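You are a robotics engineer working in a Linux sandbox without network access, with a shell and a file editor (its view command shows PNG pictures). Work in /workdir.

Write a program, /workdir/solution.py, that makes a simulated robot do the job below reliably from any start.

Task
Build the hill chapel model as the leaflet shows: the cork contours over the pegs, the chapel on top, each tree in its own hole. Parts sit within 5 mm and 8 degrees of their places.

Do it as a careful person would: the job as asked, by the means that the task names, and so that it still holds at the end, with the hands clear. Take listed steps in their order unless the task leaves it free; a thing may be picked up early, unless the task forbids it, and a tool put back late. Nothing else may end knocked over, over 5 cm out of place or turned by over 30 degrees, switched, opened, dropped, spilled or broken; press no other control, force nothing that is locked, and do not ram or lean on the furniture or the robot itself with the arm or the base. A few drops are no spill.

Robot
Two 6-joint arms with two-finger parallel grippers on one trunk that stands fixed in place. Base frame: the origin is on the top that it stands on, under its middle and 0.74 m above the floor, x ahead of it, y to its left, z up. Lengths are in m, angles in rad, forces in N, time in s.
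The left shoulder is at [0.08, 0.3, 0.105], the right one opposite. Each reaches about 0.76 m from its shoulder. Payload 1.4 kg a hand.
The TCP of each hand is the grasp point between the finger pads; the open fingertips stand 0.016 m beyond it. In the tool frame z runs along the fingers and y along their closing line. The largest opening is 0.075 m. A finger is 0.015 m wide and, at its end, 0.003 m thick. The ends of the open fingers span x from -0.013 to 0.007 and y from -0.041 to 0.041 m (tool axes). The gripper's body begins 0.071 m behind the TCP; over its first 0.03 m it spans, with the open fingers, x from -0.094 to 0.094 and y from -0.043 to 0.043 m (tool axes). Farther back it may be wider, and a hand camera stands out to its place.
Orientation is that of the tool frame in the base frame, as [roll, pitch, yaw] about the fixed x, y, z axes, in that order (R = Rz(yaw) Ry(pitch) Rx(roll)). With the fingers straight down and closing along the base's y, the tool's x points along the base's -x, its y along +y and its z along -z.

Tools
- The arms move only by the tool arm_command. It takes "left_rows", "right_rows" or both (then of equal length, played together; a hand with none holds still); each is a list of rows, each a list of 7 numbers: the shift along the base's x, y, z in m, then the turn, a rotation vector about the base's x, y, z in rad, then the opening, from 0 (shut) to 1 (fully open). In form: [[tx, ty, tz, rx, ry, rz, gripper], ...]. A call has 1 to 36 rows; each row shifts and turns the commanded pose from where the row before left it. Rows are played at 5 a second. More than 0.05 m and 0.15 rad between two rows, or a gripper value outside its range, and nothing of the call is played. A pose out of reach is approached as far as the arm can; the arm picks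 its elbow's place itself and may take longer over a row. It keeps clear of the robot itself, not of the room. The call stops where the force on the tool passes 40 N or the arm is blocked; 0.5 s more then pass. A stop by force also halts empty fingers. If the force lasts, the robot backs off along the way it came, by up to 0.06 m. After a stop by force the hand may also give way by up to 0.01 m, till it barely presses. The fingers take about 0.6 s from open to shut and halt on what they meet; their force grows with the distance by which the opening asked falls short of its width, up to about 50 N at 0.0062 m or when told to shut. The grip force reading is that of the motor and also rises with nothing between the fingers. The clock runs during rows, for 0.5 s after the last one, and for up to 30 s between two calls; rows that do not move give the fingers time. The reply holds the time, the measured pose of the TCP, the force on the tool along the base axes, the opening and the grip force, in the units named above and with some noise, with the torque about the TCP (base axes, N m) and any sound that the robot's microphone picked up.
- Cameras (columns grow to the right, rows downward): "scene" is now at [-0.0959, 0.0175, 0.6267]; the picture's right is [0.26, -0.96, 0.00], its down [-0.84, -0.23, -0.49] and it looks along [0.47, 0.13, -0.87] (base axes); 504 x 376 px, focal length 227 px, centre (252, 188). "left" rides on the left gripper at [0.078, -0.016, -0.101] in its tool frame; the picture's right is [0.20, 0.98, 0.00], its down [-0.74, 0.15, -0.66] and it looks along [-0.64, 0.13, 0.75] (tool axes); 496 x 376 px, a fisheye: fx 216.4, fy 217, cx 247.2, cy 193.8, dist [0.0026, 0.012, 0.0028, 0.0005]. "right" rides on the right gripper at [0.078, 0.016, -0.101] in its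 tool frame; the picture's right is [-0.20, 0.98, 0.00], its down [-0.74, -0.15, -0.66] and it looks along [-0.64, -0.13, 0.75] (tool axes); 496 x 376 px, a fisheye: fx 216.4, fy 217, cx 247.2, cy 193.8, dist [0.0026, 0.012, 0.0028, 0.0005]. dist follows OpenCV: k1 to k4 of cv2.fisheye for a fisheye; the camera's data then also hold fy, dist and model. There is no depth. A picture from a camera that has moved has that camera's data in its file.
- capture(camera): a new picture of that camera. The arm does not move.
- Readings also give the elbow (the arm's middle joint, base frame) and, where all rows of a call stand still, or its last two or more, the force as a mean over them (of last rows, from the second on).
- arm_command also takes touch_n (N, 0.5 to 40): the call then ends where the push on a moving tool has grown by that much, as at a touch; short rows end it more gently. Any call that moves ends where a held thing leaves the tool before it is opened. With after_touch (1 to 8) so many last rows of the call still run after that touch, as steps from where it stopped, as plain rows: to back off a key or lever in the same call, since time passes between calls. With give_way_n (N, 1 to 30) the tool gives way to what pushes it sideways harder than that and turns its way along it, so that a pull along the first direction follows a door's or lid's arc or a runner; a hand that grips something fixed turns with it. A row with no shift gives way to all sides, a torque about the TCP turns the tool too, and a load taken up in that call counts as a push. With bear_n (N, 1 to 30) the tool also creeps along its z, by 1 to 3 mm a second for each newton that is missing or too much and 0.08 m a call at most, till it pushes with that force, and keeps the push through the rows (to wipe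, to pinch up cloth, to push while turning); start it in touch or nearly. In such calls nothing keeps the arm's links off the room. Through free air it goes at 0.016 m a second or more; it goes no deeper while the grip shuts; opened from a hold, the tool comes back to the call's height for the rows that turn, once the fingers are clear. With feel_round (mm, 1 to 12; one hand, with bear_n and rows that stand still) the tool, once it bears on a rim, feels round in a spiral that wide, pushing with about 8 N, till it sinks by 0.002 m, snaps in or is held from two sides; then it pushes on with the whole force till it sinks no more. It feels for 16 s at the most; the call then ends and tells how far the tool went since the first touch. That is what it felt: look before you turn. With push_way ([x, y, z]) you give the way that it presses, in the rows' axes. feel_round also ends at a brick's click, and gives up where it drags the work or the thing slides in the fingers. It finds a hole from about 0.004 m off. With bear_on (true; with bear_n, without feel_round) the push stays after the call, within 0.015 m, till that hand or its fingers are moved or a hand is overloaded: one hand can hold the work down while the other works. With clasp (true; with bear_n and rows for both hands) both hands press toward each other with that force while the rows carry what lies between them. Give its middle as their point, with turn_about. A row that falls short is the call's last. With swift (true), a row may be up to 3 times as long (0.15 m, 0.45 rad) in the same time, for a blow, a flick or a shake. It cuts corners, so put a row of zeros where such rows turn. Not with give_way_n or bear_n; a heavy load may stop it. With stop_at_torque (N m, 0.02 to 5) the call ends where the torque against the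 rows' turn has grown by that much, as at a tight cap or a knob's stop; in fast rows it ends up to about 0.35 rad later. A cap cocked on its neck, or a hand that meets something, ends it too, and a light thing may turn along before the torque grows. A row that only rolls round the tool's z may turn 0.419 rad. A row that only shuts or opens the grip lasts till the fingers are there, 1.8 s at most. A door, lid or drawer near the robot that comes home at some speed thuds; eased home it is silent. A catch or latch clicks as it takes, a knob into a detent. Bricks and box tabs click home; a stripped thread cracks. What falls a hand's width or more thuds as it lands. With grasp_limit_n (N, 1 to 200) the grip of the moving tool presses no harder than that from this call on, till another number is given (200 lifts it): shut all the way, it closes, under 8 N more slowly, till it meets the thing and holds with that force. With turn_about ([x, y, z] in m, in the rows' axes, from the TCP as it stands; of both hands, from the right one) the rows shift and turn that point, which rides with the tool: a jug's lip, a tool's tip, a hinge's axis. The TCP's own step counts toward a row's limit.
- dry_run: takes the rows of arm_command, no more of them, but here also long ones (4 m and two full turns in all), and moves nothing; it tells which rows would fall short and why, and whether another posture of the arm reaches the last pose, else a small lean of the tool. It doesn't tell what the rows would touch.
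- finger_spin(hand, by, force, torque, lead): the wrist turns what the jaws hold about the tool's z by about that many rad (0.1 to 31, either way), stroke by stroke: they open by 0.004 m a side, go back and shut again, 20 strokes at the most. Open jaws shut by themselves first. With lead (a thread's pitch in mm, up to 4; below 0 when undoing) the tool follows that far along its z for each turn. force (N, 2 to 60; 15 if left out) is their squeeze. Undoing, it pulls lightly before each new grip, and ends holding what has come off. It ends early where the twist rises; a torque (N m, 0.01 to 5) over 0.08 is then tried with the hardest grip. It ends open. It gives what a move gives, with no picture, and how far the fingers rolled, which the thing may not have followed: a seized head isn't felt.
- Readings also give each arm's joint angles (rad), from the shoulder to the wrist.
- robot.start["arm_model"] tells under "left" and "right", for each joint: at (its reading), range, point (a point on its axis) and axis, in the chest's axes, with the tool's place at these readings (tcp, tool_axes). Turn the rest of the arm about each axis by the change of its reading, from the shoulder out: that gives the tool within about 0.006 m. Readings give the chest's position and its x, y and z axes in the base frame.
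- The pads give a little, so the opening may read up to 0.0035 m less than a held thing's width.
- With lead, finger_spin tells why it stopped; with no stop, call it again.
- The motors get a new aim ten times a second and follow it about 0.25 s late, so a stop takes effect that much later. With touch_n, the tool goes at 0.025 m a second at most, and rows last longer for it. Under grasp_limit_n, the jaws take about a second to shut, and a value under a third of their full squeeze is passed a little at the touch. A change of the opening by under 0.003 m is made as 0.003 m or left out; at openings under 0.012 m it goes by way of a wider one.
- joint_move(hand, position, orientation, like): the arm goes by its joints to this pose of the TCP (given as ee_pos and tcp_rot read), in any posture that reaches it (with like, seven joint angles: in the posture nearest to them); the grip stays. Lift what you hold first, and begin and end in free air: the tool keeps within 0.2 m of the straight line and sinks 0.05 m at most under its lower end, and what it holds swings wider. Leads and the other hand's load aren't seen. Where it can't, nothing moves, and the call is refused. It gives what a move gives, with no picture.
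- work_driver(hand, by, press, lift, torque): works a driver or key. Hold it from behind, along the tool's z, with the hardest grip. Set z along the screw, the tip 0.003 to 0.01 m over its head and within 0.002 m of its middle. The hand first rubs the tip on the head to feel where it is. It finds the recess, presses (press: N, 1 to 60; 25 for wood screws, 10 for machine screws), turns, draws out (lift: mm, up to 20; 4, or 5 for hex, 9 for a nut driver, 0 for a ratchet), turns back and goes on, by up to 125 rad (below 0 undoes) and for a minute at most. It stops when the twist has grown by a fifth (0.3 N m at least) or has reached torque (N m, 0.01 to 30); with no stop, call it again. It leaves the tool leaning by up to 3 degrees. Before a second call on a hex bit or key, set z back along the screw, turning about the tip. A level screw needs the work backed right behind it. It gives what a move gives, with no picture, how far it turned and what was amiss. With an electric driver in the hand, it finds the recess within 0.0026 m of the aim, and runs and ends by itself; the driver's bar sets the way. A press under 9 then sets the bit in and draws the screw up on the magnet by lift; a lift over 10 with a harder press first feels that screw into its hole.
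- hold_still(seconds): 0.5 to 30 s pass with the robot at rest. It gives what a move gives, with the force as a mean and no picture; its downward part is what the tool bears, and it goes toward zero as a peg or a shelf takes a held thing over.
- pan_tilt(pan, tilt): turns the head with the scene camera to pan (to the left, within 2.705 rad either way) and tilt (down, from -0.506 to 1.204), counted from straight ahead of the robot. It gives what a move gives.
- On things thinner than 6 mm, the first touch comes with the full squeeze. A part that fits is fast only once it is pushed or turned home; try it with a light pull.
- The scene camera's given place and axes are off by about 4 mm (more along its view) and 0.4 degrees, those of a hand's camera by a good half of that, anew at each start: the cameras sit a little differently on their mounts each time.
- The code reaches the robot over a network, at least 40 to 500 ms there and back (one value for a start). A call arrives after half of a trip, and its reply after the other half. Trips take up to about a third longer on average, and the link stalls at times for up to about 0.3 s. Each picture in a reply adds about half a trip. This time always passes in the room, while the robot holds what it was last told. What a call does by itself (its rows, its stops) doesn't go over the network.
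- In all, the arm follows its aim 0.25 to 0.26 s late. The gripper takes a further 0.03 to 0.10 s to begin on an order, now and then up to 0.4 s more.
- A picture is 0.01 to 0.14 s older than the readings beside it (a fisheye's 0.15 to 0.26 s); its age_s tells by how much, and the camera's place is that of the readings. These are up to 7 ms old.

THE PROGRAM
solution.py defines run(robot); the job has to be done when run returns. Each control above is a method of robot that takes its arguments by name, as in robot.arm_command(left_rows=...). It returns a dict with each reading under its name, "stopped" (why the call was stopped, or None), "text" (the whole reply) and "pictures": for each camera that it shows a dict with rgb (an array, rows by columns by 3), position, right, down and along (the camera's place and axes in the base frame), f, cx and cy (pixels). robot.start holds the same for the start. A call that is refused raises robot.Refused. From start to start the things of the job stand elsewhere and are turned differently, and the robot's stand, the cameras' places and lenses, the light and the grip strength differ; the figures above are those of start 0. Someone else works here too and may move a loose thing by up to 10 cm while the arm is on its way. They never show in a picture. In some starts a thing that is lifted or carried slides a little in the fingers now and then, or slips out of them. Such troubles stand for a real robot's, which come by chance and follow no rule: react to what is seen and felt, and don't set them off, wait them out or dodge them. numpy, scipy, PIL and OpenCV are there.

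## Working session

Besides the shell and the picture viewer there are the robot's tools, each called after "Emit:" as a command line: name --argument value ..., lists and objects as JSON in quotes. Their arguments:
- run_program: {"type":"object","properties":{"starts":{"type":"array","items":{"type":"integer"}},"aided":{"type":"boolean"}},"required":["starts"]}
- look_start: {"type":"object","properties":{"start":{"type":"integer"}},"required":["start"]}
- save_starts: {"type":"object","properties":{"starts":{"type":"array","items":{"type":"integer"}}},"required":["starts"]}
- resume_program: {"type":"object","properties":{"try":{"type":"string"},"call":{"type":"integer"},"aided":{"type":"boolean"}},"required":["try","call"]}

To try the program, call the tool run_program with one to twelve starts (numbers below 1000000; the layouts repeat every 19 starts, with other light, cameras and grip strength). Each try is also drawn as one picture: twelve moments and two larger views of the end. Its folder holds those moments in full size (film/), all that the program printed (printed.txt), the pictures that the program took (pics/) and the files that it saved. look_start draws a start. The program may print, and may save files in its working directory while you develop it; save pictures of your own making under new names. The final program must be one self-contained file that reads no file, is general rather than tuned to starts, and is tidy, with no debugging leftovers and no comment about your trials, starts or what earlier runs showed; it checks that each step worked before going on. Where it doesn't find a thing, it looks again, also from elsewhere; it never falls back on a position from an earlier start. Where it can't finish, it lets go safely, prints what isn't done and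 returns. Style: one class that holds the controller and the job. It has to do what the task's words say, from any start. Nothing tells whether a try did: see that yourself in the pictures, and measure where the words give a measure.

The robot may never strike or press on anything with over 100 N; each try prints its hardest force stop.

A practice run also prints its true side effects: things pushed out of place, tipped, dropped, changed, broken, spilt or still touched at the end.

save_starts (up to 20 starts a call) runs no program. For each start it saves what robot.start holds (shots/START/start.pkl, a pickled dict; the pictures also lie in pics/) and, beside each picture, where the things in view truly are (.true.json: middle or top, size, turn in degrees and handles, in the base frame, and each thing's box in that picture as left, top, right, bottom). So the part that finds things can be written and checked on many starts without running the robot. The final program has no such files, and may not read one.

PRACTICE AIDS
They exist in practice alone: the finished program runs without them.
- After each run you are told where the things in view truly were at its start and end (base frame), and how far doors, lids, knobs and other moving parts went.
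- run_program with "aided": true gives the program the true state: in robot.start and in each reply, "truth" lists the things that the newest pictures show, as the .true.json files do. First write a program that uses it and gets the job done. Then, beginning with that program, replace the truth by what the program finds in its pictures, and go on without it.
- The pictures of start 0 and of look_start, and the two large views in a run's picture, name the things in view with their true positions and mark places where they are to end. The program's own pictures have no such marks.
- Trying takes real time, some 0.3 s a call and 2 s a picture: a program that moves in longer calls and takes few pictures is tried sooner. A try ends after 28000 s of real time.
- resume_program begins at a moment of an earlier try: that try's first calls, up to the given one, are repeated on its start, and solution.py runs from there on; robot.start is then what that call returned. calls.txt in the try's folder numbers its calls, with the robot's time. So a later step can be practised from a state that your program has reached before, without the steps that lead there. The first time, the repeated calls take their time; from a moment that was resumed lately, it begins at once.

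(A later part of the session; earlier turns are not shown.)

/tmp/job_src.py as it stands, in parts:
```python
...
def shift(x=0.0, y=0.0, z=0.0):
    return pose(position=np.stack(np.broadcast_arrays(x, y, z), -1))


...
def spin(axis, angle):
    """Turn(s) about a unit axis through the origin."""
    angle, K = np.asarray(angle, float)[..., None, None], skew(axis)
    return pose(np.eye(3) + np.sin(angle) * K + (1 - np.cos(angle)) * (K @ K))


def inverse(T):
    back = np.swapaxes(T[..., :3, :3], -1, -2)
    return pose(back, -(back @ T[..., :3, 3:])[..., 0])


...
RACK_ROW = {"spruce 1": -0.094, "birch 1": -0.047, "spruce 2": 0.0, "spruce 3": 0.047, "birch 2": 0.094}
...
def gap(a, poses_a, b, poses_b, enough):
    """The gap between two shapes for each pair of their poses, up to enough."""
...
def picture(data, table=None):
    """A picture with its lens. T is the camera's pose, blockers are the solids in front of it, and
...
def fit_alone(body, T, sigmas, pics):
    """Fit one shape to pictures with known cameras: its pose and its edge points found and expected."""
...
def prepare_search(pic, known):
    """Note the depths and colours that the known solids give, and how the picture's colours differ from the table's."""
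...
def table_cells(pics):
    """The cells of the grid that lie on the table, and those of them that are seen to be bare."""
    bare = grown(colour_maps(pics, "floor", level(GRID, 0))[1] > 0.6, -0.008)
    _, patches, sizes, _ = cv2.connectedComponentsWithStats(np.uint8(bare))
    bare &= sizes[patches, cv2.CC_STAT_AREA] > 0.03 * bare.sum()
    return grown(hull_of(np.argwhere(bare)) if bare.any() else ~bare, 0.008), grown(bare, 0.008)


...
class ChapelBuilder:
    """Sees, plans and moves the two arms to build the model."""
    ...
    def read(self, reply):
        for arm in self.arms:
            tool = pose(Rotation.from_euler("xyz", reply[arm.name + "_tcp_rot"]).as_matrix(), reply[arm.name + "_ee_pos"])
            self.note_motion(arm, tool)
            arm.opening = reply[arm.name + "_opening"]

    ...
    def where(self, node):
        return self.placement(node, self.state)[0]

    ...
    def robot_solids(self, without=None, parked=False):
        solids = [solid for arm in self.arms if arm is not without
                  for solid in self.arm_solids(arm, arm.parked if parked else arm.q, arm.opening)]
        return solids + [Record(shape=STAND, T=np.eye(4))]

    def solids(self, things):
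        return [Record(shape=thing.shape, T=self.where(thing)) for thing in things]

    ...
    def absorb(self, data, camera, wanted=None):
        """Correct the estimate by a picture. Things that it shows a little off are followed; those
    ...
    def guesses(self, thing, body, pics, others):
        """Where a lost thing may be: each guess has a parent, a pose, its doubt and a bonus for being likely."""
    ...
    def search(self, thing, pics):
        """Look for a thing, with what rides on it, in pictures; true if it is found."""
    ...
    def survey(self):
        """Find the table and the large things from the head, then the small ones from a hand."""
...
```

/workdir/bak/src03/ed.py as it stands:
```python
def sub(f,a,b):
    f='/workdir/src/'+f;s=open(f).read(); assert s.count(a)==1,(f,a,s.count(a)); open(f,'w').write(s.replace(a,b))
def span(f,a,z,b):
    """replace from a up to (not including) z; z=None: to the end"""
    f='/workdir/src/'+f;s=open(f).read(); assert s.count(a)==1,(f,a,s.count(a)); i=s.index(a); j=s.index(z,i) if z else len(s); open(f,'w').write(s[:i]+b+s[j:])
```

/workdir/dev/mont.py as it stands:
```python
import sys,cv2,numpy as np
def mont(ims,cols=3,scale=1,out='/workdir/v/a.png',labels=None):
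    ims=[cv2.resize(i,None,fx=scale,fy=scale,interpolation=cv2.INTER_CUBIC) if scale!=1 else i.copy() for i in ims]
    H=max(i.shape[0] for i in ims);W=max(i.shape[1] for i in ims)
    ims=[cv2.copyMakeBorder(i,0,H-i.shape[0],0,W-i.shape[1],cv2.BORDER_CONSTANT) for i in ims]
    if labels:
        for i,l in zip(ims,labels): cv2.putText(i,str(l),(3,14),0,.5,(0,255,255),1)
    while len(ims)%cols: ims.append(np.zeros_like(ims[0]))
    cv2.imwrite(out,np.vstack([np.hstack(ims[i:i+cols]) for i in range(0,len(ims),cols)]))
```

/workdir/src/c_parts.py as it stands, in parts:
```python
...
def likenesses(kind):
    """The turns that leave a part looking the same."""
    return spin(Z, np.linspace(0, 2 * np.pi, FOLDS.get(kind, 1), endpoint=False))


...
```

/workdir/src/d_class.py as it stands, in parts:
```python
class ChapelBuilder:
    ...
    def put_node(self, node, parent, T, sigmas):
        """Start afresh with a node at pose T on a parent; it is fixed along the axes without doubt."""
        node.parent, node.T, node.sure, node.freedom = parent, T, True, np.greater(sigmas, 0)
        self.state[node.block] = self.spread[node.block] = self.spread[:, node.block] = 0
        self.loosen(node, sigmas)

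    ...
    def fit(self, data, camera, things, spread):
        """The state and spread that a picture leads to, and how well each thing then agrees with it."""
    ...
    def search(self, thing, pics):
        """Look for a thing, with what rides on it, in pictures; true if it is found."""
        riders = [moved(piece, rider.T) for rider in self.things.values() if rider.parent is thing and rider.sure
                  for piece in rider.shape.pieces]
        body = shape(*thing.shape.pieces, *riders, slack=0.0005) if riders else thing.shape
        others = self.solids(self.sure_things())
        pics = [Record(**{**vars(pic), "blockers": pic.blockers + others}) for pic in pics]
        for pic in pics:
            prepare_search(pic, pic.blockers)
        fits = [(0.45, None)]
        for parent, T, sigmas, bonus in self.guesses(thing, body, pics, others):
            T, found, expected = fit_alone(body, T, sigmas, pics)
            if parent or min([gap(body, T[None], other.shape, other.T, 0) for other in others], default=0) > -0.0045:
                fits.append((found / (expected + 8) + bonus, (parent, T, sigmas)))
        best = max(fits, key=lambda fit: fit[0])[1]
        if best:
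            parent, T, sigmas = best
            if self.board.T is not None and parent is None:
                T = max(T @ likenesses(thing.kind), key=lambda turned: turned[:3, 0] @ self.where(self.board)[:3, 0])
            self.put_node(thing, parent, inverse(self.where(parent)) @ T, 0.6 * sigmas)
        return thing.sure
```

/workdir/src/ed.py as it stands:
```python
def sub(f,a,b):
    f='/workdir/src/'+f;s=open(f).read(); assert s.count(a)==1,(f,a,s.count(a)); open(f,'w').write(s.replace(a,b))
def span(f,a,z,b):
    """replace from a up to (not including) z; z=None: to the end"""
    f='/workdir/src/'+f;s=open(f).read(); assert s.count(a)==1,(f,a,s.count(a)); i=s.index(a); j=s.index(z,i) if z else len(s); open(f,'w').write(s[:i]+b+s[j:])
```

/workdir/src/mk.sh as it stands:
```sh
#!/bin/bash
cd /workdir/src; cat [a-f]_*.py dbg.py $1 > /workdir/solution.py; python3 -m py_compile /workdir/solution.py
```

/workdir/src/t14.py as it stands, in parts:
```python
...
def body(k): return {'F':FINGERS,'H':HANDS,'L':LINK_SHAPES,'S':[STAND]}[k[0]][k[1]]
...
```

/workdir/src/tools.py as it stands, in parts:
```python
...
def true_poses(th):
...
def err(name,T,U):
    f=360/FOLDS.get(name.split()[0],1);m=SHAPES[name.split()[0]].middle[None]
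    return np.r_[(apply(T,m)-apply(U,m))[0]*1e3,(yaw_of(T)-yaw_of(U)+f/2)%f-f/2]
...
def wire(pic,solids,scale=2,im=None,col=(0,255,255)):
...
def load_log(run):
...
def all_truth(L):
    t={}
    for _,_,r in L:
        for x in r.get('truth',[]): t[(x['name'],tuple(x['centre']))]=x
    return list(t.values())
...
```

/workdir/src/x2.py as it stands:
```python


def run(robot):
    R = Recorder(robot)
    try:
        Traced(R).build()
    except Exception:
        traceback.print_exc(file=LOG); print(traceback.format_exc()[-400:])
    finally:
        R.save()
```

```bash
cd /workdir/src; export OMP_NUM_THREADS=1; cat > t21.py <<'E'
from tools import *
class Rep:
    Refused=Exception
    def __init__(s,L): s.L=L;s.start=L[0][2];s.n=0
    def nxt(s,name):
        while True:
            s.n+=1
            if s.L[s.n][0]==name: return s.L[s.n][2]
    def capture(s,camera): return s.nxt('capture')
    def arm_command(s,**k):
        n=s.n+1
        while s.L[n][0]!='capture': n+=1
        return s.L[n-1][2]
class B(ChapelBuilder):
    def find(s,t): print('FIND',t.name,end=' ');return False
    def view(s,arm,target,turn=0):
        r=s.robot.arm_command();s.read(r);r=s.robot.capture(0);c=list(r['pictures'])[0];return s.absorb(r['pictures'][c],[a for a in s.arms if a.name==c][0].camera)
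for run in sys.argv[1:]:
    L=load_log(os.path.basename(run));b=B(Rep(L));t0=time.time();b.survey();U=true_poses(all_truth(L[:12]))
    print(os.path.basename(run),'%.0fs'%(time.time()-t0),{n:err(n,b.where(t),U[n]).round(0).tolist() if t.sure else None for n,t in b.things.items() if n in U and n not in RACK_ROW and (not t.sure or abs(err(n,b.where(t),U[n])).max()>7)},b.table.sum(),b.bare.sum(),flush=True)
E
R=(../runs/014_*); python3 t21.py ${R[@]:0:6} > /tmp/a.txt 2>&1 & python3 t21.py ${R[@]:6} > /tmp/b.txt 2>&1; wait; cat /tmp/a.txt /tmp/b.txt
```

```text
014_start10 11s {'leaflet': [5.0, 12.0, 0.0, 0.0], 'small': [7.0, 6.0, 0.0, -0.0]} 49862 30117
014_start12 11s {'leaflet': [1.0, 9.0, 0.0, 0.0]} 47145 29676
014_start16 11s {'leaflet': [-0.0, 12.0, 0.0, -0.0]} 51927 31869
014_start17 10s {'baseboard': [9.0, -1.0, 0.0, -0.0], 'leaflet': [11.0, 5.0, 0.0, -0.0], 'largest': [10.0, -1.0, 0.0, -0.0], 'large': [8.0, -1.0, 0.0, -0.0], 'medium': [8.0, -2.0, 0.0, 1.0], 'small': [11.0, -2.0, 0.0, -0.0], 'smallest': [8.0, -3.0, 0.0, -0.0], 'rack': [9.0, -2.0, 0.0, 0.0], 'tower': [9.0, -3.0, 0.0, -1.0], 'spire': [10.0, -3.0, 0.0, -0.0], 'nave': [9.0, -2.0, 0.0, -0.0]} 46123 29959
014_start19 10s {'leaflet': [6.0, 10.0, 0.0, 0.0], 'small': [7.0, 3.0, 0.0, -0.0]} 49986 30237
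014_start21 9s {} 44109 27728
014_start25 11s {'leaflet': [1.0, 10.0, 0.0, 0.0], 'largest': [2.0, 8.0, 0.0, -0.0]} 45524 29389
014_start26 11s {'leaflet': [6.0, 14.0, 0.0, 0.0], 'largest': [4.0, 8.0, 0.0, -0.0]} 50298 31601
014_start27 16s {'baseboard': [13.0, -2.0, 0.0, -0.0], 'leaflet': [17.0, 5.0, 0.0, 180.0], 'largest': [17.0, -2.0, 0.0, -0.0], 'large': [11.0, -1.0, 0.0, -0.0], 'medium': [11.0, -2.0, 0.0, 0.0], 'small': [16.0, -4.0, 0.0, -1.0], 'smallest': [11.0, -2.0, 0.0, -0.0], 'rack': [13.0, -3.0, 0.0, -0.0], 'tower': [13.0, -3.0, 0.0, -0.0], 'spire': [14.0, -4.0, 0.0, 0.0], 'nave': [12.0, -3.0, 0.0, -1.0]} 52691 32426
014_start6 10s {} 39326 29292
014_start7 9s {} 49313 31979
014_start8 9s {'baseboard': [9.0, 2.0, 0.0, -0.0], 'leaflet': [12.0, 8.0, 0.0, 180.0], 'largest': [12.0, 2.0, 0.0, -0.0], 'large': [8.0, 3.0, 0.0, -0.0], 'medium': [7.0, 2.0, 0.0, 0.0], 'small': [11.0, -0.0, 0.0, -1.0], 'rack': [9.0, 1.0, 0.0, -0.0], 'tower': [9.0, 1.0, 0.0, 0.0], 'spire': [10.0, 0.0, 0.0, 1.0], 'nave': [8.0, 1.0, 0.0, -1.0]} 53039 32526
```

```bash
cd /workdir/src; export OMP_NUM_THREADS=1; cat > t22.py <<'E'
from tools import *
import tools
ims=[]
fa=fit_alone
for run in sys.argv[1:]:
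    L=load_log(run);b=ChapelBuilder(Record(start=L[0][2]));U=true_poses(all_truth(L[:12]))
    def scene(d):
        p=picture(d);p.blockers=b.robot_solids();prepare_search(p,p.blockers);return p
    pics=[scene(L[0][2]['pictures']['scene'])];b.read(L[2][2]);pics.append(scene(L[3][2]['pictures']['scene']));b.table,b.bare=table_cells(pics)
    t=b.things['leaflet']
    for p,T,s,bo in b.guesses(t,t.shape,pics,[]):
        T2,f,e=fit_alone(t.shape,T,s,pics);print(run,err('leaflet',T,U['leaflet']).round(),err('leaflet',T2,U['leaflet']).round(),int(f),int(e),round(f/e,2))
    b.search(t,pics)
    ims.append(wire(pics[1],[Record(shape=t.shape,T=U['leaflet'])],2,wire(pics[1],b.solids([t]),col=(255,0,255))))
mont(ims,2,1,'/workdir/v/c26.png')
E
python3 t22.py 014_start27 014_start8
```

```text
014_start27 [-291.  165.    0.    9.] [-292.  201.    0.   14.] 39 124 0.31
014_start27 [-290.  170.    0. -171.] [-307.  186.    0. -166.] 49 112 0.44
014_start27 [ -51.    1.    0. -151.] [ -18.   19.    0. -151.] 68 162 0.42
014_start27 [-50.   2.   0.  29.] [-61.  -8.   0.  29.] 75 180 0.42
014_start27 [  2. -22.   0. 179.] [ 17.   8.   0. 179.] 88 131 0.67
014_start27 [ 470. -414.    0. -171.] [ 464. -405.    0. -162.] 6 272 0.02
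014_start27 [ 481. -407.    0.    9.] [ 520. -409.    0.   14.] 38 225 0.17
014_start27 [ 150. -234.    0.   19.] [ 148. -207.    0.   22.] 29 151 0.2
014_start8 [-290.  170.    0. -171.] [-268.  194.    0. -176.] 37 120 0.31
014_start8 [-287.  161.    0.    9.] [-295.  200.    0.   14.] 49 154 0.32
014_start8 [ -47.    5.    0. -151.] [ -23.   19.    0. -151.] 59 159 0.37
014_start8 [-26.  11.   0.  39.] [-21.  13.   0.  36.] 74 212 0.35
014_start8 [-31.   9.   0.   9.] [-5. 22.  0.  7.] 87 165 0.53
014_start8 [ 473. -403.    0.    9.] [ 494. -423.    0.   13.] 43 203 0.21
014_start8 [ 462. -410.    0. -171.] [ 462. -409.    0. -172.] 2 234 0.01
014_start8 [ 137. -235.    0. -161.] [ 159. -259.    0. -166.] 94 241 0.39
```

View /workdir/v/c26.png

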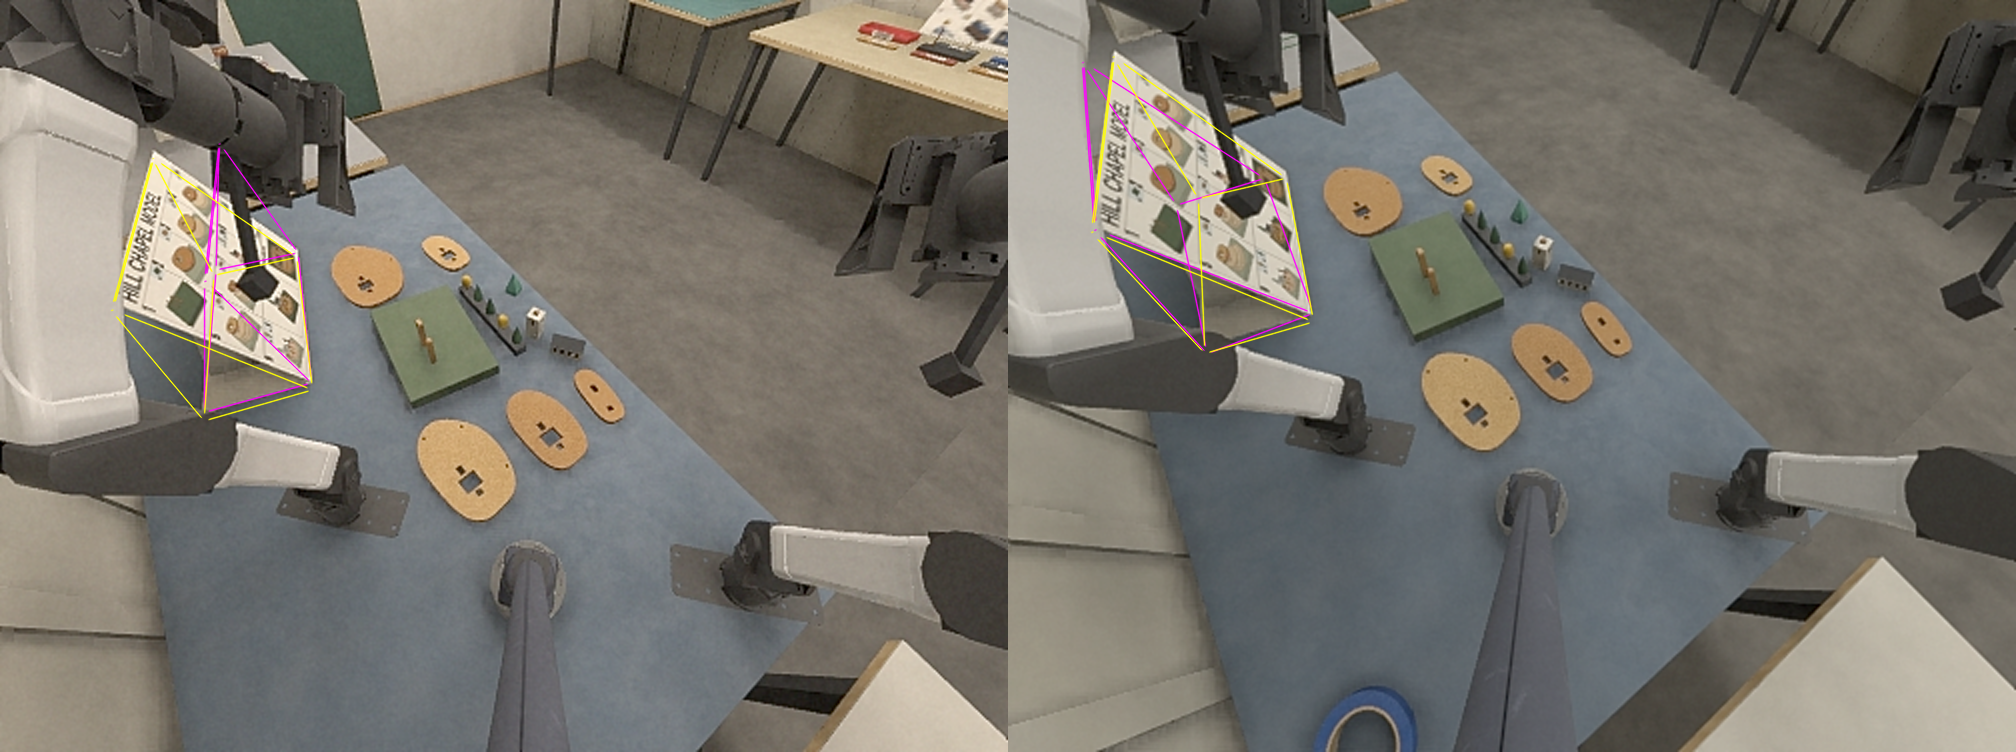

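```bash
cd /workdir/src; export OMP_NUM_THREADS=1; python3 - <<'E'
from ed import *
span('d_class.py','''        fits = [(0.45, None)]''',None,'''
        def tried(parent, T, sigmas, bonus):
            T, found, expected = fit_alone(body, T, sigmas, pics)
            free = parent or all(gap(body, T[None], other.shape, other.T, 0) > -0.0045 for other in others)
            return Record(parent=parent, T=T, sigmas=sigmas, bonus=bonus, score=found / (expected + 8) + bonus if free else 0)

        fits = sorted((tried(*guess) for guess in self.guesses(thing, body, pics, others)), key=lambda fit: -fit.score)
        half_turn = shift(*body.middle) @ spin(Z, np.pi) @ shift(*-body.middle)
        fits += [tried(None, T, fit.sigmas, fit.bonus) for fit in fits[:3] if not fit.parent for T in (fit.T, fit.T @ half_turn)]
        best = max(fits, key=lambda fit: fit.score, default=None)
        if best and best.score > 0.45:
            if self.board.T is not None and not best.parent:
                best.T = max(best.T @ likenesses(thing.kind), key=lambda turned: turned[:3, 0] @ self.where(self.board)[:3, 0])
            self.put_node(thing, best.parent, inverse(self.where(best.parent)) @ best.T, 0.6 * best.sigmas)
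        return thing.sure
''')
E
R=(../runs/014_*); python3 t21.py ${R[@]:0:6} > /tmp/a.txt 2>&1 & python3 t21.py ${R[@]:6} > /tmp/b.txt 2>&1; wait; cat /tmp/a.txt /tmp/b.txt | cut -c1-110; ./mk.sh x2.py
```

```text
014_start10 13s {'leaflet': [5.0, 12.0, 0.0, 0.0], 'small': [7.0, 6.0, 0.0, -0.0]} 49862 30119
014_start12 13s {'leaflet': [1.0, 9.0, 0.0, 0.0]} 47145 29676
014_start16 13s {'leaflet': [-0.0, 12.0, 0.0, -0.0]} 51927 31869
014_start17 12s {'baseboard': [9.0, -1.0, 0.0, -0.0], 'leaflet': [11.0, 5.0, 0.0, -0.0], 'largest': [10.0, -1.
014_start19 13s {'leaflet': [6.0, 10.0, 0.0, 0.0], 'small': [7.0, 3.0, 0.0, -0.0]} 49986 30237
014_start21 13s {} 44109 27728
014_start25 13s {'leaflet': [1.0, 10.0, 0.0, 0.0], 'largest': [2.0, 8.0, 0.0, -0.0]} 45524 29389
014_start26 13s {'leaflet': [6.0, 14.0, 0.0, 0.0], 'largest': [4.0, 8.0, 0.0, -0.0]} 50298 31601
014_start27 12s {'baseboard': [13.0, -2.0, 0.0, -0.0], 'leaflet': [16.0, 5.0, 0.0, -1.0], 'largest': [15.0, -2
014_start6 13s {} 39326 29296
014_start7 13s {} 49313 31979
014_start8 12s {'baseboard': [9.0, 2.0, 0.0, -0.0], 'leaflet': [13.0, 8.0, 0.0, -1.0], 'largest': [11.0, 2.0, 
```

Emit:
run_program --starts '[39,41,42,43,45,47,49,51,52,53,55,56]' --aided true

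```text
start 39: the program ran to its end; ended at 368 s after 200 calls; force stops 0; side effects: none; picture: runs/016_start39/film.png
truly, at the start (base frame, m): hill model baseboard middle [0.474, -0.081, 0.046], turned 3.0 degrees; largest cork contour middle [0.762, -0.079, 0.005], turned -5.0 degrees; large cork contour middle [0.216, -0.03, 0.005], turned -13.0 degrees; medium cork contour middle [0.193, -0.202, 0.005], turned 1.0 degrees; small cork contour middle [0.743, -0.236, 0.005], turned 3.0 degrees; smallest cork contour middle [0.233, -0.311, 0.005], turned 2.0 degrees; model chapel nave middle [0.352, -0.302, 0.022], turned 7.0 degrees; model chapel tower middle [0.433, -0.306, 0.033], turned -5.0 degrees; model chapel spire middle [0.611, -0.229, 0.025], turned 1.0 degrees; model spruce middle [0.356, -0.235, 0.036], turned 0.0 degrees; model spruce middle [0.45, -0.235, 0.036], turned 0.0 degrees; model spruce middle [0.497, -0.235, 0.036], turned 0.0 degrees; model birch middle [0.403, -0.235, 0.029], turned 0.0 degrees; model birch middle [0.544, -0.235, 0.029], turned 0.0 degrees; hill chapel leaflet middle [0.557, 0.231, 0.133], turned -20.0 degrees
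truly, at the end (base frame, m): hill model baseboard middle [0.474, -0.081, 0.046], turned 3.0 degrees; largest cork contour middle [0.788, -0.268, 0.005], turned 24.0 degrees; large cork contour middle [0.216, -0.03, 0.005], turned -13.0 degrees; medium cork contour middle [0.193, -0.202, 0.005], turned 1.0 degrees; small cork contour middle [0.31, 0.113, 0.005], turned 33.0 degrees; smallest cork contour middle [0.233, -0.311, 0.005], turned 2.0 degrees; model chapel nave middle [0.352, -0.302, 0.022], turned 7.0 degrees; model chapel tower middle [0.433, -0.306, 0.033], turned -5.0 degrees; model chapel spire middle [0.623, -0.317, 0.025], turned 5.0 degrees; model spruce middle [0.356, -0.235, 0.036], turned 0.0 degrees; model spruce middle [0.45, -0.235, 0.036], turned 0.0 degrees; model spruce middle [0.497, -0.235, 0.036], turned 0.0 degrees; model birch middle [0.403, -0.235, 0.029], turned 0.0 degrees; model birch middle [0.544, -0.235, 0.029], turned 0.0 degrees; hill chapel leaflet middle [0.557, 0.231, 0.133], turned -20.0 degrees
Not done: largest at (0.000, 0.000), large at (0.000, 0.000), medium at (0.000, 0.000), small at (0.000, 0.000), smallest at (0.000, 0.000), nave at (0.025, 0.000), tower at (-0.022, 0.000), spire at (-0.022, 0.000), spruce at (0.139, -0.025), birch at (0.049, -0.086), spruce at (0.112, 0.013), spruce at (0.088, -0.050), birch at (-0.018, -0.061)
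wall 556 sim 368 cpu 97 calls 200

start 41: the program ran to its end; ended at 620 s after 361 calls; force stops 0; side effects: none; picture: runs/016_start41/film.png
truly, at the start (base frame, m): hill model baseboard middle [0.413, 0.263, 0.046], turned 51.0 degrees; largest cork contour middle [0.613, 0.492, 0.005], turned 40.0 degrees; large cork contour middle [0.147, 0.134, 0.005], turned 77.0 degrees; medium cork contour middle [0.234, -0.048, 0.005], turned 48.0 degrees; small cork contour middle [0.666, 0.265, 0.005], turned 35.0 degrees; smallest cork contour middle [0.33, -0.121, 0.005], turned 45.0 degrees; model chapel nave middle [0.449, 0.021, 0.022], turned 36.0 degrees; model chapel tower middle [0.503, 0.065, 0.033], turned 37.0 degrees; model chapel spire middle [0.587, 0.143, 0.025], turned 55.0 degrees; model spruce middle [0.418, 0.086, 0.036], turned 45.0 degrees; model spruce middle [0.484, 0.152, 0.036], turned 45.0 degrees; model spruce middle [0.518, 0.185, 0.036], turned 45.0 degrees; model birch middle [0.451, 0.119, 0.029], turned 45.0 degrees; model birch middle [0.551, 0.219, 0.029], turned 45.0 degrees; hill chapel leaflet middle [0.384, 0.622, 0.133], turned 34.0 degrees
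truly, at the end (base frame, m): hill model baseboard middle [0.413, 0.263, 0.046], turned 51.0 degrees; largest cork contour middle [0.419, 0.264, 0.035], turned 51.0 degrees; large cork contour middle [0.407, 0.261, 0.045], turned 51.0 degrees; medium cork contour middle [0.397, 0.258, 0.055], turned 51.0 degrees; small cork contour middle [0.389, 0.256, 0.065], turned 51.0 degrees; smallest cork contour middle [0.384, 0.254, 0.075], turned 51.0 degrees; model chapel nave middle [0.392, 0.264, 0.102], turned 51.0 degrees; model chapel tower middle [0.362, 0.228, 0.113], turned 51.0 degrees; model chapel spire middle [0.362, 0.228, 0.163], turned 51.0 degrees; model spruce middle [0.418, 0.086, 0.036], turned 45.0 degrees; model spruce middle [0.484, 0.152, 0.036], turned 27.0 degrees; model spruce middle [0.484, 0.338, 0.062], turned 52.0 degrees; model birch middle [0.451, 0.119, 0.029], turned 45.0 degrees; model birch middle [0.476, 0.18, 0.011], turned 140.0 degrees
Not done: birch at (0.049, -0.086), spruce at (0.112, 0.013), spruce at (0.088, -0.050), birch at (-0.018, -0.061)
wall 971 sim 619 cpu 91 calls 361

start 42: the program ran to its end; ended at 735 s after 444 calls; force stops 0; side effects: none; picture: runs/016_start42/film.png
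truly, at the start (base frame, m): hill model baseboard middle [0.395, 0.273, 0.046], turned 57.0 degrees; largest cork contour middle [0.576, 0.527, 0.005], turned 31.0 degrees; large cork contour middle [0.182, 0.118, 0.005], turned 40.0 degrees; medium cork contour middle [0.257, -0.02, 0.005], turned 39.0 degrees; small cork contour middle [0.72, 0.343, 0.005], turned 52.0 degrees; smallest cork contour middle [0.339, -0.113, 0.005], turned 43.0 degrees; model chapel nave middle [0.469, 0.041, 0.022], turned 20.0 degrees; model chapel tower middle [0.554, 0.135, 0.033], turned 42.0 degrees; model chapel spire middle [0.65, 0.173, 0.025], turned 45.0 degrees; model spruce middle [0.418, 0.086, 0.036], turned 45.0 degrees; model spruce middle [0.484, 0.152, 0.036], turned 45.0 degrees; model spruce middle [0.518, 0.185, 0.036], turned 45.0 degrees; model birch middle [0.451, 0.119, 0.029], turned 45.0 degrees; model birch middle [0.551, 0.219, 0.029], turned 45.0 degrees; hill chapel leaflet middle [0.351, 0.636, 0.133], turned 39.0 degrees
truly, at the end (base frame, m): hill model baseboard middle [0.395, 0.273, 0.046], turned 57.0 degrees; largest cork contour middle [0.4, 0.275, 0.035], turned 57.0 degrees; large cork contour middle [0.389, 0.271, 0.045], turned 57.0 degrees; medium cork contour middle [0.379, 0.267, 0.055], turned 57.0 degrees; small cork contour middle [0.372, 0.264, 0.065], turned 57.0 degrees; smallest cork contour middle [0.366, 0.262, 0.075], turned 57.0 degrees; model chapel nave middle [0.374, 0.273, 0.102], turned 57.0 degrees; model chapel tower middle [0.347, 0.233, 0.113], turned 57.0 degrees; model chapel spire middle [0.347, 0.233, 0.163], turned 57.0 degrees; model spruce middle [0.458, 0.355, 0.062], turned 116.0 degrees; model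 spruce middle [0.484, 0.152, 0.036], turned 45.0 degrees; model spruce middle [0.518, 0.185, 0.036], turned 45.0 degrees; model birch middle [0.451, 0.119, 0.029], turned 45.0 degrees; model birch middle [0.445, 0.162, 0.011], turned 150.0 degrees; hill chapel leaflet middle [0.351, 0.636, 0.133], turned 39.0 degrees
Not done: birch at (0.049, -0.086), spruce at (0.112, 0.013), spruce at (0.088, -0.050), birch at (-0.018, -0.061)
wall 1316 sim 735 cpu 96 calls 444

start 43: the program ran to its end; ended at 490 s after 282 calls; force stops 0; side effects: none; picture: runs/016_start43/film.png
truly, at the start (base frame, m): hill model baseboard middle [0.405, 0.243, 0.046], turned 43.0 degrees; largest cork contour middle [0.581, 0.496, 0.005], turned 38.0 degrees; large cork contour middle [0.133, 0.119, 0.005], turned 43.0 degrees; medium cork contour middle [0.25, 0.005, 0.005], turned 51.0 degrees; small cork contour middle [0.714, 0.374, 0.005], turned 71.0 degrees; smallest cork contour middle [0.336, -0.096, 0.005], turned 58.0 degrees; model chapel nave middle [0.441, -0.015, 0.022], turned 54.0 degrees; model chapel tower middle [0.646, 0.201, 0.033], turned 38.0 degrees; model chapel spire middle [0.542, 0.145, 0.025], turned 81.0 degrees; model spruce middle [0.418, 0.086, 0.036], turned 45.0 degrees; model spruce middle [0.484, 0.152, 0.036], turned 45.0 degrees; model spruce middle [0.518, 0.185, 0.036], turned 45.0 degrees; model birch middle [0.451, 0.119, 0.029], turned 45.0 degrees; model birch middle [0.551, 0.219, 0.029], turned 45.0 degrees; hill chapel leaflet middle [0.353, 0.589, 0.133], turned 43.0 degrees
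truly, at the end (base frame, m): hill model baseboard middle [0.405, 0.243, 0.046], turned 43.0 degrees; largest cork contour middle [0.41, 0.243, 0.035], turned 43.0 degrees; large cork contour middle [0.399, 0.242, 0.045], turned 43.0 degrees; medium cork contour middle [0.388, 0.24, 0.055], turned 43.0 degrees; small cork contour middle [0.38, 0.239, 0.065], turned 43.0 degrees; smallest cork contour middle [0.375, 0.239, 0.075], turned 43.0 degrees; model chapel nave middle [0.384, 0.248, 0.102], turned 44.0 degrees; model chapel tower middle [0.349, 0.215, 0.113], turned 43.0 degrees; model chapel spire middle [0.542, 0.145, 0.025], turned 81.0 degrees; model spruce middle [0.418, 0.086, 0.036], turned 45.0 degrees; model spruce middle [0.484, 0.152, 0.036], turned 45.0 degrees; model spruce middle [0.518, 0.185, 0.036], turned 45.0 degrees; model birch middle [0.451, 0.119, 0.029], turned 45.0 degrees; model birch middle [0.551, 0.219, 0.029], turned 45.0 degrees; hill chapel leaflet middle [0.353, 0.589, 0.133], turned 43.0 degrees
Not done: spire at (-0.022, 0.000), spruce at (0.139, -0.025), birch at (0.049, -0.086), spruce at (0.112, 0.013), spruce at (0.088, -0.050), birch at (-0.018, -0.061)
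wall 757 sim 490 cpu 60 calls 282

start 45: the program ran to its end; ended at 517 s after 327 calls; force stops 0; side effects: none; picture: runs/016_start45/film.png
truly, at the start (base frame, m): hill model baseboard middle [0.405, 0.256, 0.046], turned 43.0 degrees; largest cork contour middle [0.601, 0.522, 0.005], turned 34.0 degrees; large cork contour middle [0.182, 0.104, 0.005], turned 50.0 degrees; medium cork contour middle [0.262, -0.022, 0.005], turned 41.0 degrees; small cork contour middle [0.674, 0.309, 0.005], turned 73.0 degrees; smallest cork contour middle [0.377, -0.07, 0.005], turned 39.0 degrees; model chapel nave middle [0.472, 0.03, 0.022], turned 27.0 degrees; model chapel tower middle [0.562, 0.135, 0.033], turned 61.0 degrees; model chapel spire middle [0.619, 0.15, 0.025], turned 26.0 degrees; model spruce middle [0.418, 0.086, 0.036], turned 45.0 degrees; model spruce middle [0.484, 0.152, 0.036], turned 45.0 degrees; model spruce middle [0.518, 0.185, 0.036], turned 45.0 degrees; model birch middle [0.451, 0.119, 0.029], turned 45.0 degrees; model birch middle [0.551, 0.219, 0.029], turned 45.0 degrees; hill chapel leaflet middle [0.344, 0.65, 0.133], turned 26.0 degrees
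truly, at the end (base frame, m): hill model baseboard middle [0.405, 0.256, 0.046], turned 43.0 degrees; largest cork contour middle [0.411, 0.257, 0.035], turned 43.0 degrees; large cork contour middle [0.399, 0.255, 0.045], turned 43.0 degrees; medium cork contour middle [0.388, 0.254, 0.055], turned 43.0 degrees; small cork contour middle [0.38, 0.252, 0.065], turned 43.0 degrees; smallest cork contour middle [0.375, 0.252, 0.075], turned 43.0 degrees; model chapel nave middle [0.384, 0.261, 0.102], turned 43.0 degrees; model chapel tower middle [0.349, 0.228, 0.113], turned 43.0 degrees; model chapel spire middle [0.35, 0.228, 0.163], turned 43.0 degrees; model spruce middle [0.418, 0.086, 0.036], turned 45.0 degrees; model spruce middle [0.484, 0.152, 0.036], turned 45.0 degrees; model spruce middle [0.483, 0.321, 0.062], turned 43.0 degrees; model birch middle [0.452, 0.118, 0.029], turned 46.0 degrees; model birch middle [0.3, 0.098, 0.011], turned 165.0 degrees
Not done: birch at (0.049, -0.086), spruce at (0.112, 0.013), spruce at (0.088, -0.050), birch at (-0.018, -0.061)
wall 884 sim 517 cpu 79 calls 327

start 47: the program ran to its end; ended at 1010 s after 649 calls; force stops 0; side effects: none; picture: runs/016_start47/film.png
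truly, at the start (base frame, m): hill model baseboard middle [0.403, 0.28, 0.046], turned 46.0 degrees; largest cork contour middle [0.587, 0.528, 0.005], turned 36.0 degrees; large cork contour middle [0.151, 0.145, 0.005], turned 29.0 degrees; medium cork contour middle [0.272, 0.025, 0.005], turned 40.0 degrees; small cork contour middle [0.703, 0.294, 0.005], turned 48.0 degrees; smallest cork contour middle [0.325, -0.104, 0.005], turned 64.0 degrees; model chapel nave middle [0.501, 0.051, 0.022], turned 15.0 degrees; model chapel tower middle [0.572, 0.265, 0.033], turned 59.0 degrees; model chapel spire middle [0.587, 0.146, 0.025], turned 46.0 degrees; model spruce middle [0.418, 0.086, 0.036], turned 45.0 degrees; model spruce middle [0.484, 0.152, 0.036], turned 45.0 degrees; model spruce middle [0.518, 0.185, 0.036], turned 45.0 degrees; model birch middle [0.451, 0.119, 0.029], turned 45.0 degrees; hill chapel leaflet middle [0.306, 0.605, 0.133], turned 44.0 degrees
truly, at the end (base frame, m): hill model baseboard middle [0.372, 0.361, 0.046], turned 49.0 degrees; largest cork contour middle [0.378, 0.362, 0.035], turned 49.0 degrees; large cork contour middle [0.366, 0.36, 0.045], turned 49.0 degrees; medium cork contour middle [0.356, 0.356, 0.055], turned 48.0 degrees; small cork contour middle [0.348, 0.354, 0.065], turned 48.0 degrees; smallest cork contour middle [0.342, 0.354, 0.075], turned 49.0 degrees; model chapel nave middle [0.35, 0.364, 0.102], turned 49.0 degrees; model chapel tower middle [0.319, 0.328, 0.113], turned 48.0 degrees; model chapel spire middle [0.319, 0.328, 0.163], turned 48.0 degrees; model spruce middle [0.43, 0.377, 0.072], turned 139.0 degrees; model spruce middle [0.446, 0.434, 0.062], turned 127.0 degrees; model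 spruce middle [0.399, 0.439, 0.072], turned 123.0 degrees; model birch middle [0.368, 0.289, 0.065], turned 48.0 degrees; model birch middle [0.43, 0.324, 0.055], turned -146.0 degrees; hill chapel leaflet middle [0.306, 0.605, 0.133], turned 44.0 degrees
The model is built.
wall 1658 sim 1010 cpu 143 calls 649

start 49: the program ran to its end; ended at 635 s after 410 calls; force stops 0; side effects: none; picture: runs/016_start49/film.png
truly, at the start (base frame, m): hill model baseboard middle [0.371, 0.241, 0.046], turned 41.0 degrees; largest cork contour middle [0.562, 0.518, 0.005], turned 39.0 degrees; large cork contour middle [0.145, 0.083, 0.005], turned 41.0 degrees; medium cork contour middle [0.228, -0.048, 0.005], turned 51.0 degrees; small cork contour middle [0.667, 0.346, 0.005], turned 66.0 degrees; smallest cork contour middle [0.387, -0.059, 0.005], turned 47.0 degrees; model chapel nave middle [0.475, 0.046, 0.022], turned 68.0 degrees; model chapel tower middle [0.594, 0.256, 0.033], turned 42.0 degrees; model chapel spire middle [0.585, 0.186, 0.025], turned 69.0 degrees; model spruce middle [0.418, 0.086, 0.036], turned 45.0 degrees; model spruce middle [0.484, 0.152, 0.036], turned 45.0 degrees; model spruce middle [0.518, 0.185, 0.036], turned 45.0 degrees; model birch middle [0.451, 0.119, 0.029], turned 45.0 degrees; model birch middle [0.551, 0.219, 0.029], turned 45.0 degrees; hill chapel leaflet middle [0.367, 0.638, 0.133], turned 42.0 degrees
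truly, at the end (base frame, m): hill model baseboard middle [0.371, 0.241, 0.046], turned 41.0 degrees; largest cork contour middle [0.377, 0.241, 0.035], turned 41.0 degrees; large cork contour middle [0.364, 0.241, 0.045], turned 42.0 degrees; medium cork contour middle [0.354, 0.239, 0.055], turned 41.0 degrees; small cork contour middle [0.346, 0.239, 0.065], turned 41.0 degrees; smallest cork contour middle [0.34, 0.238, 0.075], turned 41.0 degrees; model chapel nave middle [0.35, 0.247, 0.102], turned 41.0 degrees; model chapel tower middle [0.314, 0.216, 0.113], turned 41.0 degrees; model chapel spire middle [0.314, 0.216, 0.163], turned 41.0 degrees; model spruce middle [0.407, 0.316, 0.072], turned 73.0 degrees; model spruce middle [0.454, 0.302, 0.062], turned 54.0 degrees; model spruce middle [0.43, 0.251, 0.072], turned -1.0 degrees; model birch middle [0.358, 0.172, 0.065], turned 41.0 degrees; model birch middle [0.423, 0.197, 0.055], turned 72.0 degrees
The model is built.
wall 1099 sim 635 cpu 115 calls 410

start 51: the program ran to its end; ended at 657 s after 412 calls; force stops 0; side effects: none; picture: runs/016_start51/film.png
truly, at the start (base frame, m): hill model baseboard middle [0.371, 0.242, 0.046], turned 50.0 degrees; largest cork contour middle [0.536, 0.472, 0.005], turned 46.0 degrees; large cork contour middle [0.166, 0.084, 0.005], turned 41.0 degrees; medium cork contour middle [0.248, -0.041, 0.005], turned 44.0 degrees; small cork contour middle [0.721, 0.315, 0.005], turned 36.0 degrees; smallest cork contour middle [0.37, -0.077, 0.005], turned 50.0 degrees; model chapel nave middle [0.478, 0.033, 0.022], turned 24.0 degrees; model chapel tower middle [0.548, 0.125, 0.033], turned 29.0 degrees; model chapel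 spire middle [0.603, 0.17, 0.025], turned 34.0 degrees; model spruce middle [0.418, 0.086, 0.036], turned 45.0 degrees; model spruce middle [0.484, 0.152, 0.036], turned 45.0 degrees; model spruce middle [0.518, 0.185, 0.036], turned 45.0 degrees; model birch middle [0.451, 0.119, 0.029], turned 45.0 degrees; model birch middle [0.551, 0.219, 0.029], turned 45.0 degrees; hill chapel leaflet middle [0.309, 0.63, 0.133], turned 22.0 degrees
truly, at the end (base frame, m): hill model baseboard middle [0.371, 0.242, 0.046], turned 50.0 degrees; largest cork contour middle [0.377, 0.243, 0.035], turned 50.0 degrees; large cork contour middle [0.365, 0.24, 0.045], turned 50.0 degrees; medium cork contour middle [0.355, 0.237, 0.055], turned 50.0 degrees; small cork contour middle [0.347, 0.235, 0.065], turned 50.0 degrees; smallest cork contour middle [0.342, 0.234, 0.075], turned 50.0 degrees; model chapel nave middle [0.35, 0.244, 0.102], turned 51.0 degrees; model chapel tower middle [0.319, 0.207, 0.113], turned 50.0 degrees; model chapel spire middle [0.319, 0.207, 0.163], turned 50.0 degrees; model spruce middle [0.443, 0.316, 0.062], turned 96.0 degrees; model spruce middle [0.484, 0.152, 0.036], turned 45.0 degrees; model spruce middle [0.518, 0.185, 0.036], turned 45.0 degrees; model birch middle [0.451, 0.119, 0.029], turned 45.0 degrees; model birch middle [0.457, 0.175, 0.011], turned 98.0 degrees; hill chapel leaflet middle [0.309, 0.63, 0.133], turned 22.0 degrees
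Not done: birch at (0.049, -0.086), spruce at (0.112, 0.013), spruce at (0.088, -0.050), birch at (-0.018, -0.061)
wall 1145 sim 657 cpu 98 calls 412

start 52: the program ran to its end; ended at 668 s after 443 calls; force stops 0; side effects: none; picture: runs/016_start52/film.png
truly, at the start (base frame, m): hill model baseboard middle [0.461, -0.104, 0.046], turned 0.0 degrees; largest cork contour middle [0.773, -0.087, 0.005], turned 1.0 degrees; large cork contour middle [0.187, 0.006, 0.005], turned 37.0 degrees; medium cork contour middle [0.194, -0.188, 0.005], turned 0.0 degrees; small cork contour middle [0.72, -0.303, 0.005], turned 8.0 degrees; smallest cork contour middle [0.183, -0.296, 0.005], turned 12.0 degrees; model chapel nave middle [0.368, -0.303, 0.022], turned -7.0 degrees; model chapel tower middle [0.585, -0.303, 0.033], turned 4.0 degrees; model chapel spire middle [0.624, -0.178, 0.025], turned 8.0 degrees; model spruce middle [0.356, -0.235, 0.036], turned 0.0 degrees; model spruce middle [0.45, -0.235, 0.036], turned 0.0 degrees; model spruce middle [0.497, -0.235, 0.036], turned 0.0 degrees; model birch middle [0.403, -0.235, 0.029], turned 0.0 degrees; model birch middle [0.544, -0.235, 0.029], turned 0.0 degrees; hill chapel leaflet middle [0.724, 0.195, 0.133], turned -11.0 degrees
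truly, at the end (base frame, m): hill model baseboard middle [0.461, -0.104, 0.046], turned 0.0 degrees; largest cork contour middle [0.466, -0.107, 0.035], turned 0.0 degrees; large cork contour middle [0.456, -0.1, 0.045], turned 0.0 degrees; medium cork contour middle [0.447, -0.094, 0.055], turned -1.0 degrees; small cork contour middle [0.44, -0.09, 0.065], turned 0.0 degrees; smallest cork contour middle [0.436, -0.086, 0.075], turned 0.0 degrees; model chapel nave middle [0.449, -0.085, 0.102], turned 0.0 degrees; model chapel tower middle [0.401, -0.085, 0.113], turned 0.0 degrees; model chapel spire middle [0.401, -0.085, 0.163], turned 0.0 degrees; model spruce middle [0.356, -0.235, 0.036], turned 0.0 degrees; model spruce middle [0.45, -0.235, 0.036], turned 0.0 degrees; model spruce middle [0.564, -0.111, 0.062], turned 30.0 degrees; model birch middle [0.372, -0.204, 0.011], turned -113.0 degrees; model birch middle [0.544, -0.235, 0.029], turned 0.0 degrees
Not done: birch at (0.049, -0.086), spruce at (0.112, 0.013), spruce at (0.088, -0.050), birch at (-0.018, -0.061)
wall 1143 sim 668 cpu 105 calls 443

start 53: the program ran to its end; ended at 886 s after 471 calls; force stops 0; side effects: none; picture: runs/016_start53/film.png
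truly, at the start (base frame, m): hill model baseboard middle [0.376, 0.252, 0.046], turned 46.0 degrees; largest cork contour middle [0.589, 0.509, 0.005], turned 39.0 degrees; large cork contour middle [0.132, 0.111, 0.005], turned 64.0 degrees; medium cork contour middle [0.267, -0.006, 0.005], turned 46.0 degrees; small cork contour middle [0.688, 0.3, 0.005], turned 75.0 degrees; smallest cork contour middle [0.371, -0.045, 0.005], turned 50.0 degrees; model chapel nave middle [0.476, 0.037, 0.022], turned 26.0 degrees; model chapel tower middle [0.586, 0.114, 0.033], turned 42.0 degrees; model chapel spire middle [0.615, 0.154, 0.025], turned 49.0 degrees; model spruce middle [0.418, 0.086, 0.036], turned 45.0 degrees; model spruce middle [0.484, 0.152, 0.036], turned 45.0 degrees; model birch middle [0.451, 0.119, 0.029], turned 45.0 degrees; hill chapel leaflet middle [0.378, 0.625, 0.133], turned 36.0 degrees
truly, at the end (base frame, m): hill model baseboard middle [0.376, 0.252, 0.046], turned 46.0 degrees; largest cork contour middle [0.382, 0.253, 0.035], turned 46.0 degrees; large cork contour middle [0.37, 0.251, 0.045], turned 46.0 degrees; medium cork contour middle [0.359, 0.249, 0.055], turned 46.0 degrees; small cork contour middle [0.352, 0.247, 0.065], turned 46.0 degrees; smallest cork contour middle [0.346, 0.246, 0.075], turned 46.0 degrees; model chapel nave middle [0.355, 0.256, 0.102], turned 46.0 degrees; model chapel tower middle [0.322, 0.222, 0.113], turned 46.0 degrees; model chapel spire middle [0.322, 0.221, 0.163], turned 46.0 degrees; model spruce middle [0.418, 0.086, 0.036], turned 45.0 degrees; model spruce middle [0.453, 0.321, 0.062], turned 76.0 degrees; model spruce middle [0.518, 0.185, 0.036], turned 45.0 degrees; model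 birch middle [0.451, 0.119, 0.029], turned 45.0 degrees; model birch middle [0.389, 0.112, 0.011], turned 158.0 degrees; hill chapel leaflet middle [0.378, 0.625, 0.133], turned 36.0 degrees
Not done: birch at (0.049, -0.086), spruce at (0.112, 0.013), spruce at (0.088, -0.050), birch at (-0.018, -0.061)
wall 1404 sim 886 cpu 97 calls 471

start 55: the program ran to its end; ended at 634 s after 340 calls; force stops 0; side effects: none; picture: runs/016_start55/film.png
truly, at the start (base frame, m): hill model baseboard middle [0.396, 0.266, 0.046], turned 59.0 degrees; largest cork contour middle [0.564, 0.509, 0.005], turned 31.0 degrees; large cork contour middle [0.129, 0.116, 0.005], turned 14.0 degrees; medium cork contour middle [0.286, -0.004, 0.005], turned 47.0 degrees; small cork contour middle [0.662, 0.263, 0.005], turned 61.0 degrees; smallest cork contour middle [0.369, -0.078, 0.005], turned 44.0 degrees; model chapel nave middle [0.437, 0.02, 0.022], turned 44.0 degrees; model chapel tower middle [0.561, 0.112, 0.033], turned 17.0 degrees; model chapel spire middle [0.615, 0.149, 0.025], turned 59.0 degrees; model spruce middle [0.418, 0.086, 0.036], turned 45.0 degrees; model spruce middle [0.484, 0.152, 0.036], turned 45.0 degrees; model spruce middle [0.518, 0.185, 0.036], turned 45.0 degrees; model birch middle [0.451, 0.119, 0.029], turned 45.0 degrees; hill chapel leaflet middle [0.283, 0.638, 0.133], turned 32.0 degrees
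truly, at the end (base frame, m): hill model baseboard middle [0.396, 0.266, 0.046], turned 59.0 degrees; largest cork contour middle [0.402, 0.268, 0.035], turned 59.0 degrees; large cork contour middle [0.391, 0.264, 0.045], turned 59.0 degrees; medium cork contour middle [0.381, 0.259, 0.055], turned 59.0 degrees; small cork contour middle [0.373, 0.256, 0.065], turned 59.0 degrees; smallest cork contour middle [0.368, 0.254, 0.075], turned 59.0 degrees; model chapel nave middle [0.375, 0.265, 0.102], turned 59.0 degrees; model chapel tower middle [0.35, 0.224, 0.113], turned 58.0 degrees; model chapel spire middle [0.35, 0.224, 0.163], turned 58.0 degrees; model spruce middle [0.456, 0.35, 0.062], turned 120.0 degrees; model spruce middle [0.484, 0.152, 0.036], turned 45.0 degrees; model spruce middle [0.518, 0.185, 0.036], turned 45.0 degrees; model birch middle [0.451, 0.119, 0.029], turned 45.0 degrees; model birch middle [0.511, 0.246, 0.011], turned -73.0 degrees; hill chapel leaflet middle [0.283, 0.638, 0.133], turned 32.0 degrees
Not done: birch at (0.049, -0.086), spruce at (0.112, 0.013), spruce at (0.088, -0.050), birch at (-0.018, -0.061)
wall 963 sim 634 cpu 75 calls 340

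start 56: the program ran to its end; ended at 671 s after 391 calls; force stops 0; side effects: none; picture: runs/016_start56/film.png
truly, at the start (base frame, m): hill model baseboard middle [0.403, 0.266, 0.046], turned 54.0 degrees; largest cork contour middle [0.542, 0.547, 0.005], turned 39.0 degrees; large cork contour middle [0.128, 0.141, 0.005], turned 26.0 degrees; medium cork contour middle [0.266, -0.005, 0.005], turned 44.0 degrees; small cork contour middle [0.667, 0.367, 0.005], turned 73.0 degrees; smallest cork contour middle [0.302, -0.107, 0.005], turned 44.0 degrees; model chapel nave middle [0.47, 0.028, 0.022], turned 30.0 degrees; model chapel tower middle [0.583, 0.245, 0.033], turned 38.0 degrees; model chapel spire middle [0.607, 0.15, 0.025], turned 30.0 degrees; model spruce middle [0.418, 0.086, 0.036], turned 45.0 degrees; model spruce middle [0.484, 0.152, 0.036], turned 45.0 degrees; model spruce middle [0.518, 0.185, 0.036], turned 45.0 degrees; model birch middle [0.451, 0.119, 0.029], turned 45.0 degrees; model birch middle [0.551, 0.219, 0.029], turned 45.0 degrees; hill chapel leaflet middle [0.345, 0.643, 0.133], turned 45.0 degrees
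truly, at the end (base frame, m): hill model baseboard middle [0.403, 0.266, 0.046], turned 54.0 degrees; largest cork contour middle [0.409, 0.268, 0.035], turned 54.0 degrees; large cork contour middle [0.397, 0.264, 0.045], turned 54.0 degrees; medium cork contour middle [0.388, 0.261, 0.055], turned 54.0 degrees; small cork contour middle [0.38, 0.258, 0.065], turned 54.0 degrees; smallest cork contour middle [0.374, 0.257, 0.075], turned 54.0 degrees; model chapel nave middle [0.381, 0.267, 0.102], turned 54.0 degrees; model chapel tower middle [0.353, 0.229, 0.113], turned 54.0 degrees; model chapel spire middle [0.354, 0.229, 0.163], turned 53.0 degrees; model spruce middle [0.418, 0.086, 0.036], turned 45.0 degrees; model spruce middle [0.484, 0.152, 0.036], turned 45.0 degrees; model spruce middle [0.47, 0.345, 0.062], turned 54.0 degrees; model birch middle [0.451, 0.119, 0.029], turned 45.0 degrees; model birch middle [0.538, 0.251, 0.011], turned 141.0 degrees
Not done: birch at (0.049, -0.086), spruce at (0.112, 0.013), spruce at (0.088, -0.050), birch at (-0.018, -0.061)
wall 1049 sim 671 cpu 90 calls 391
```

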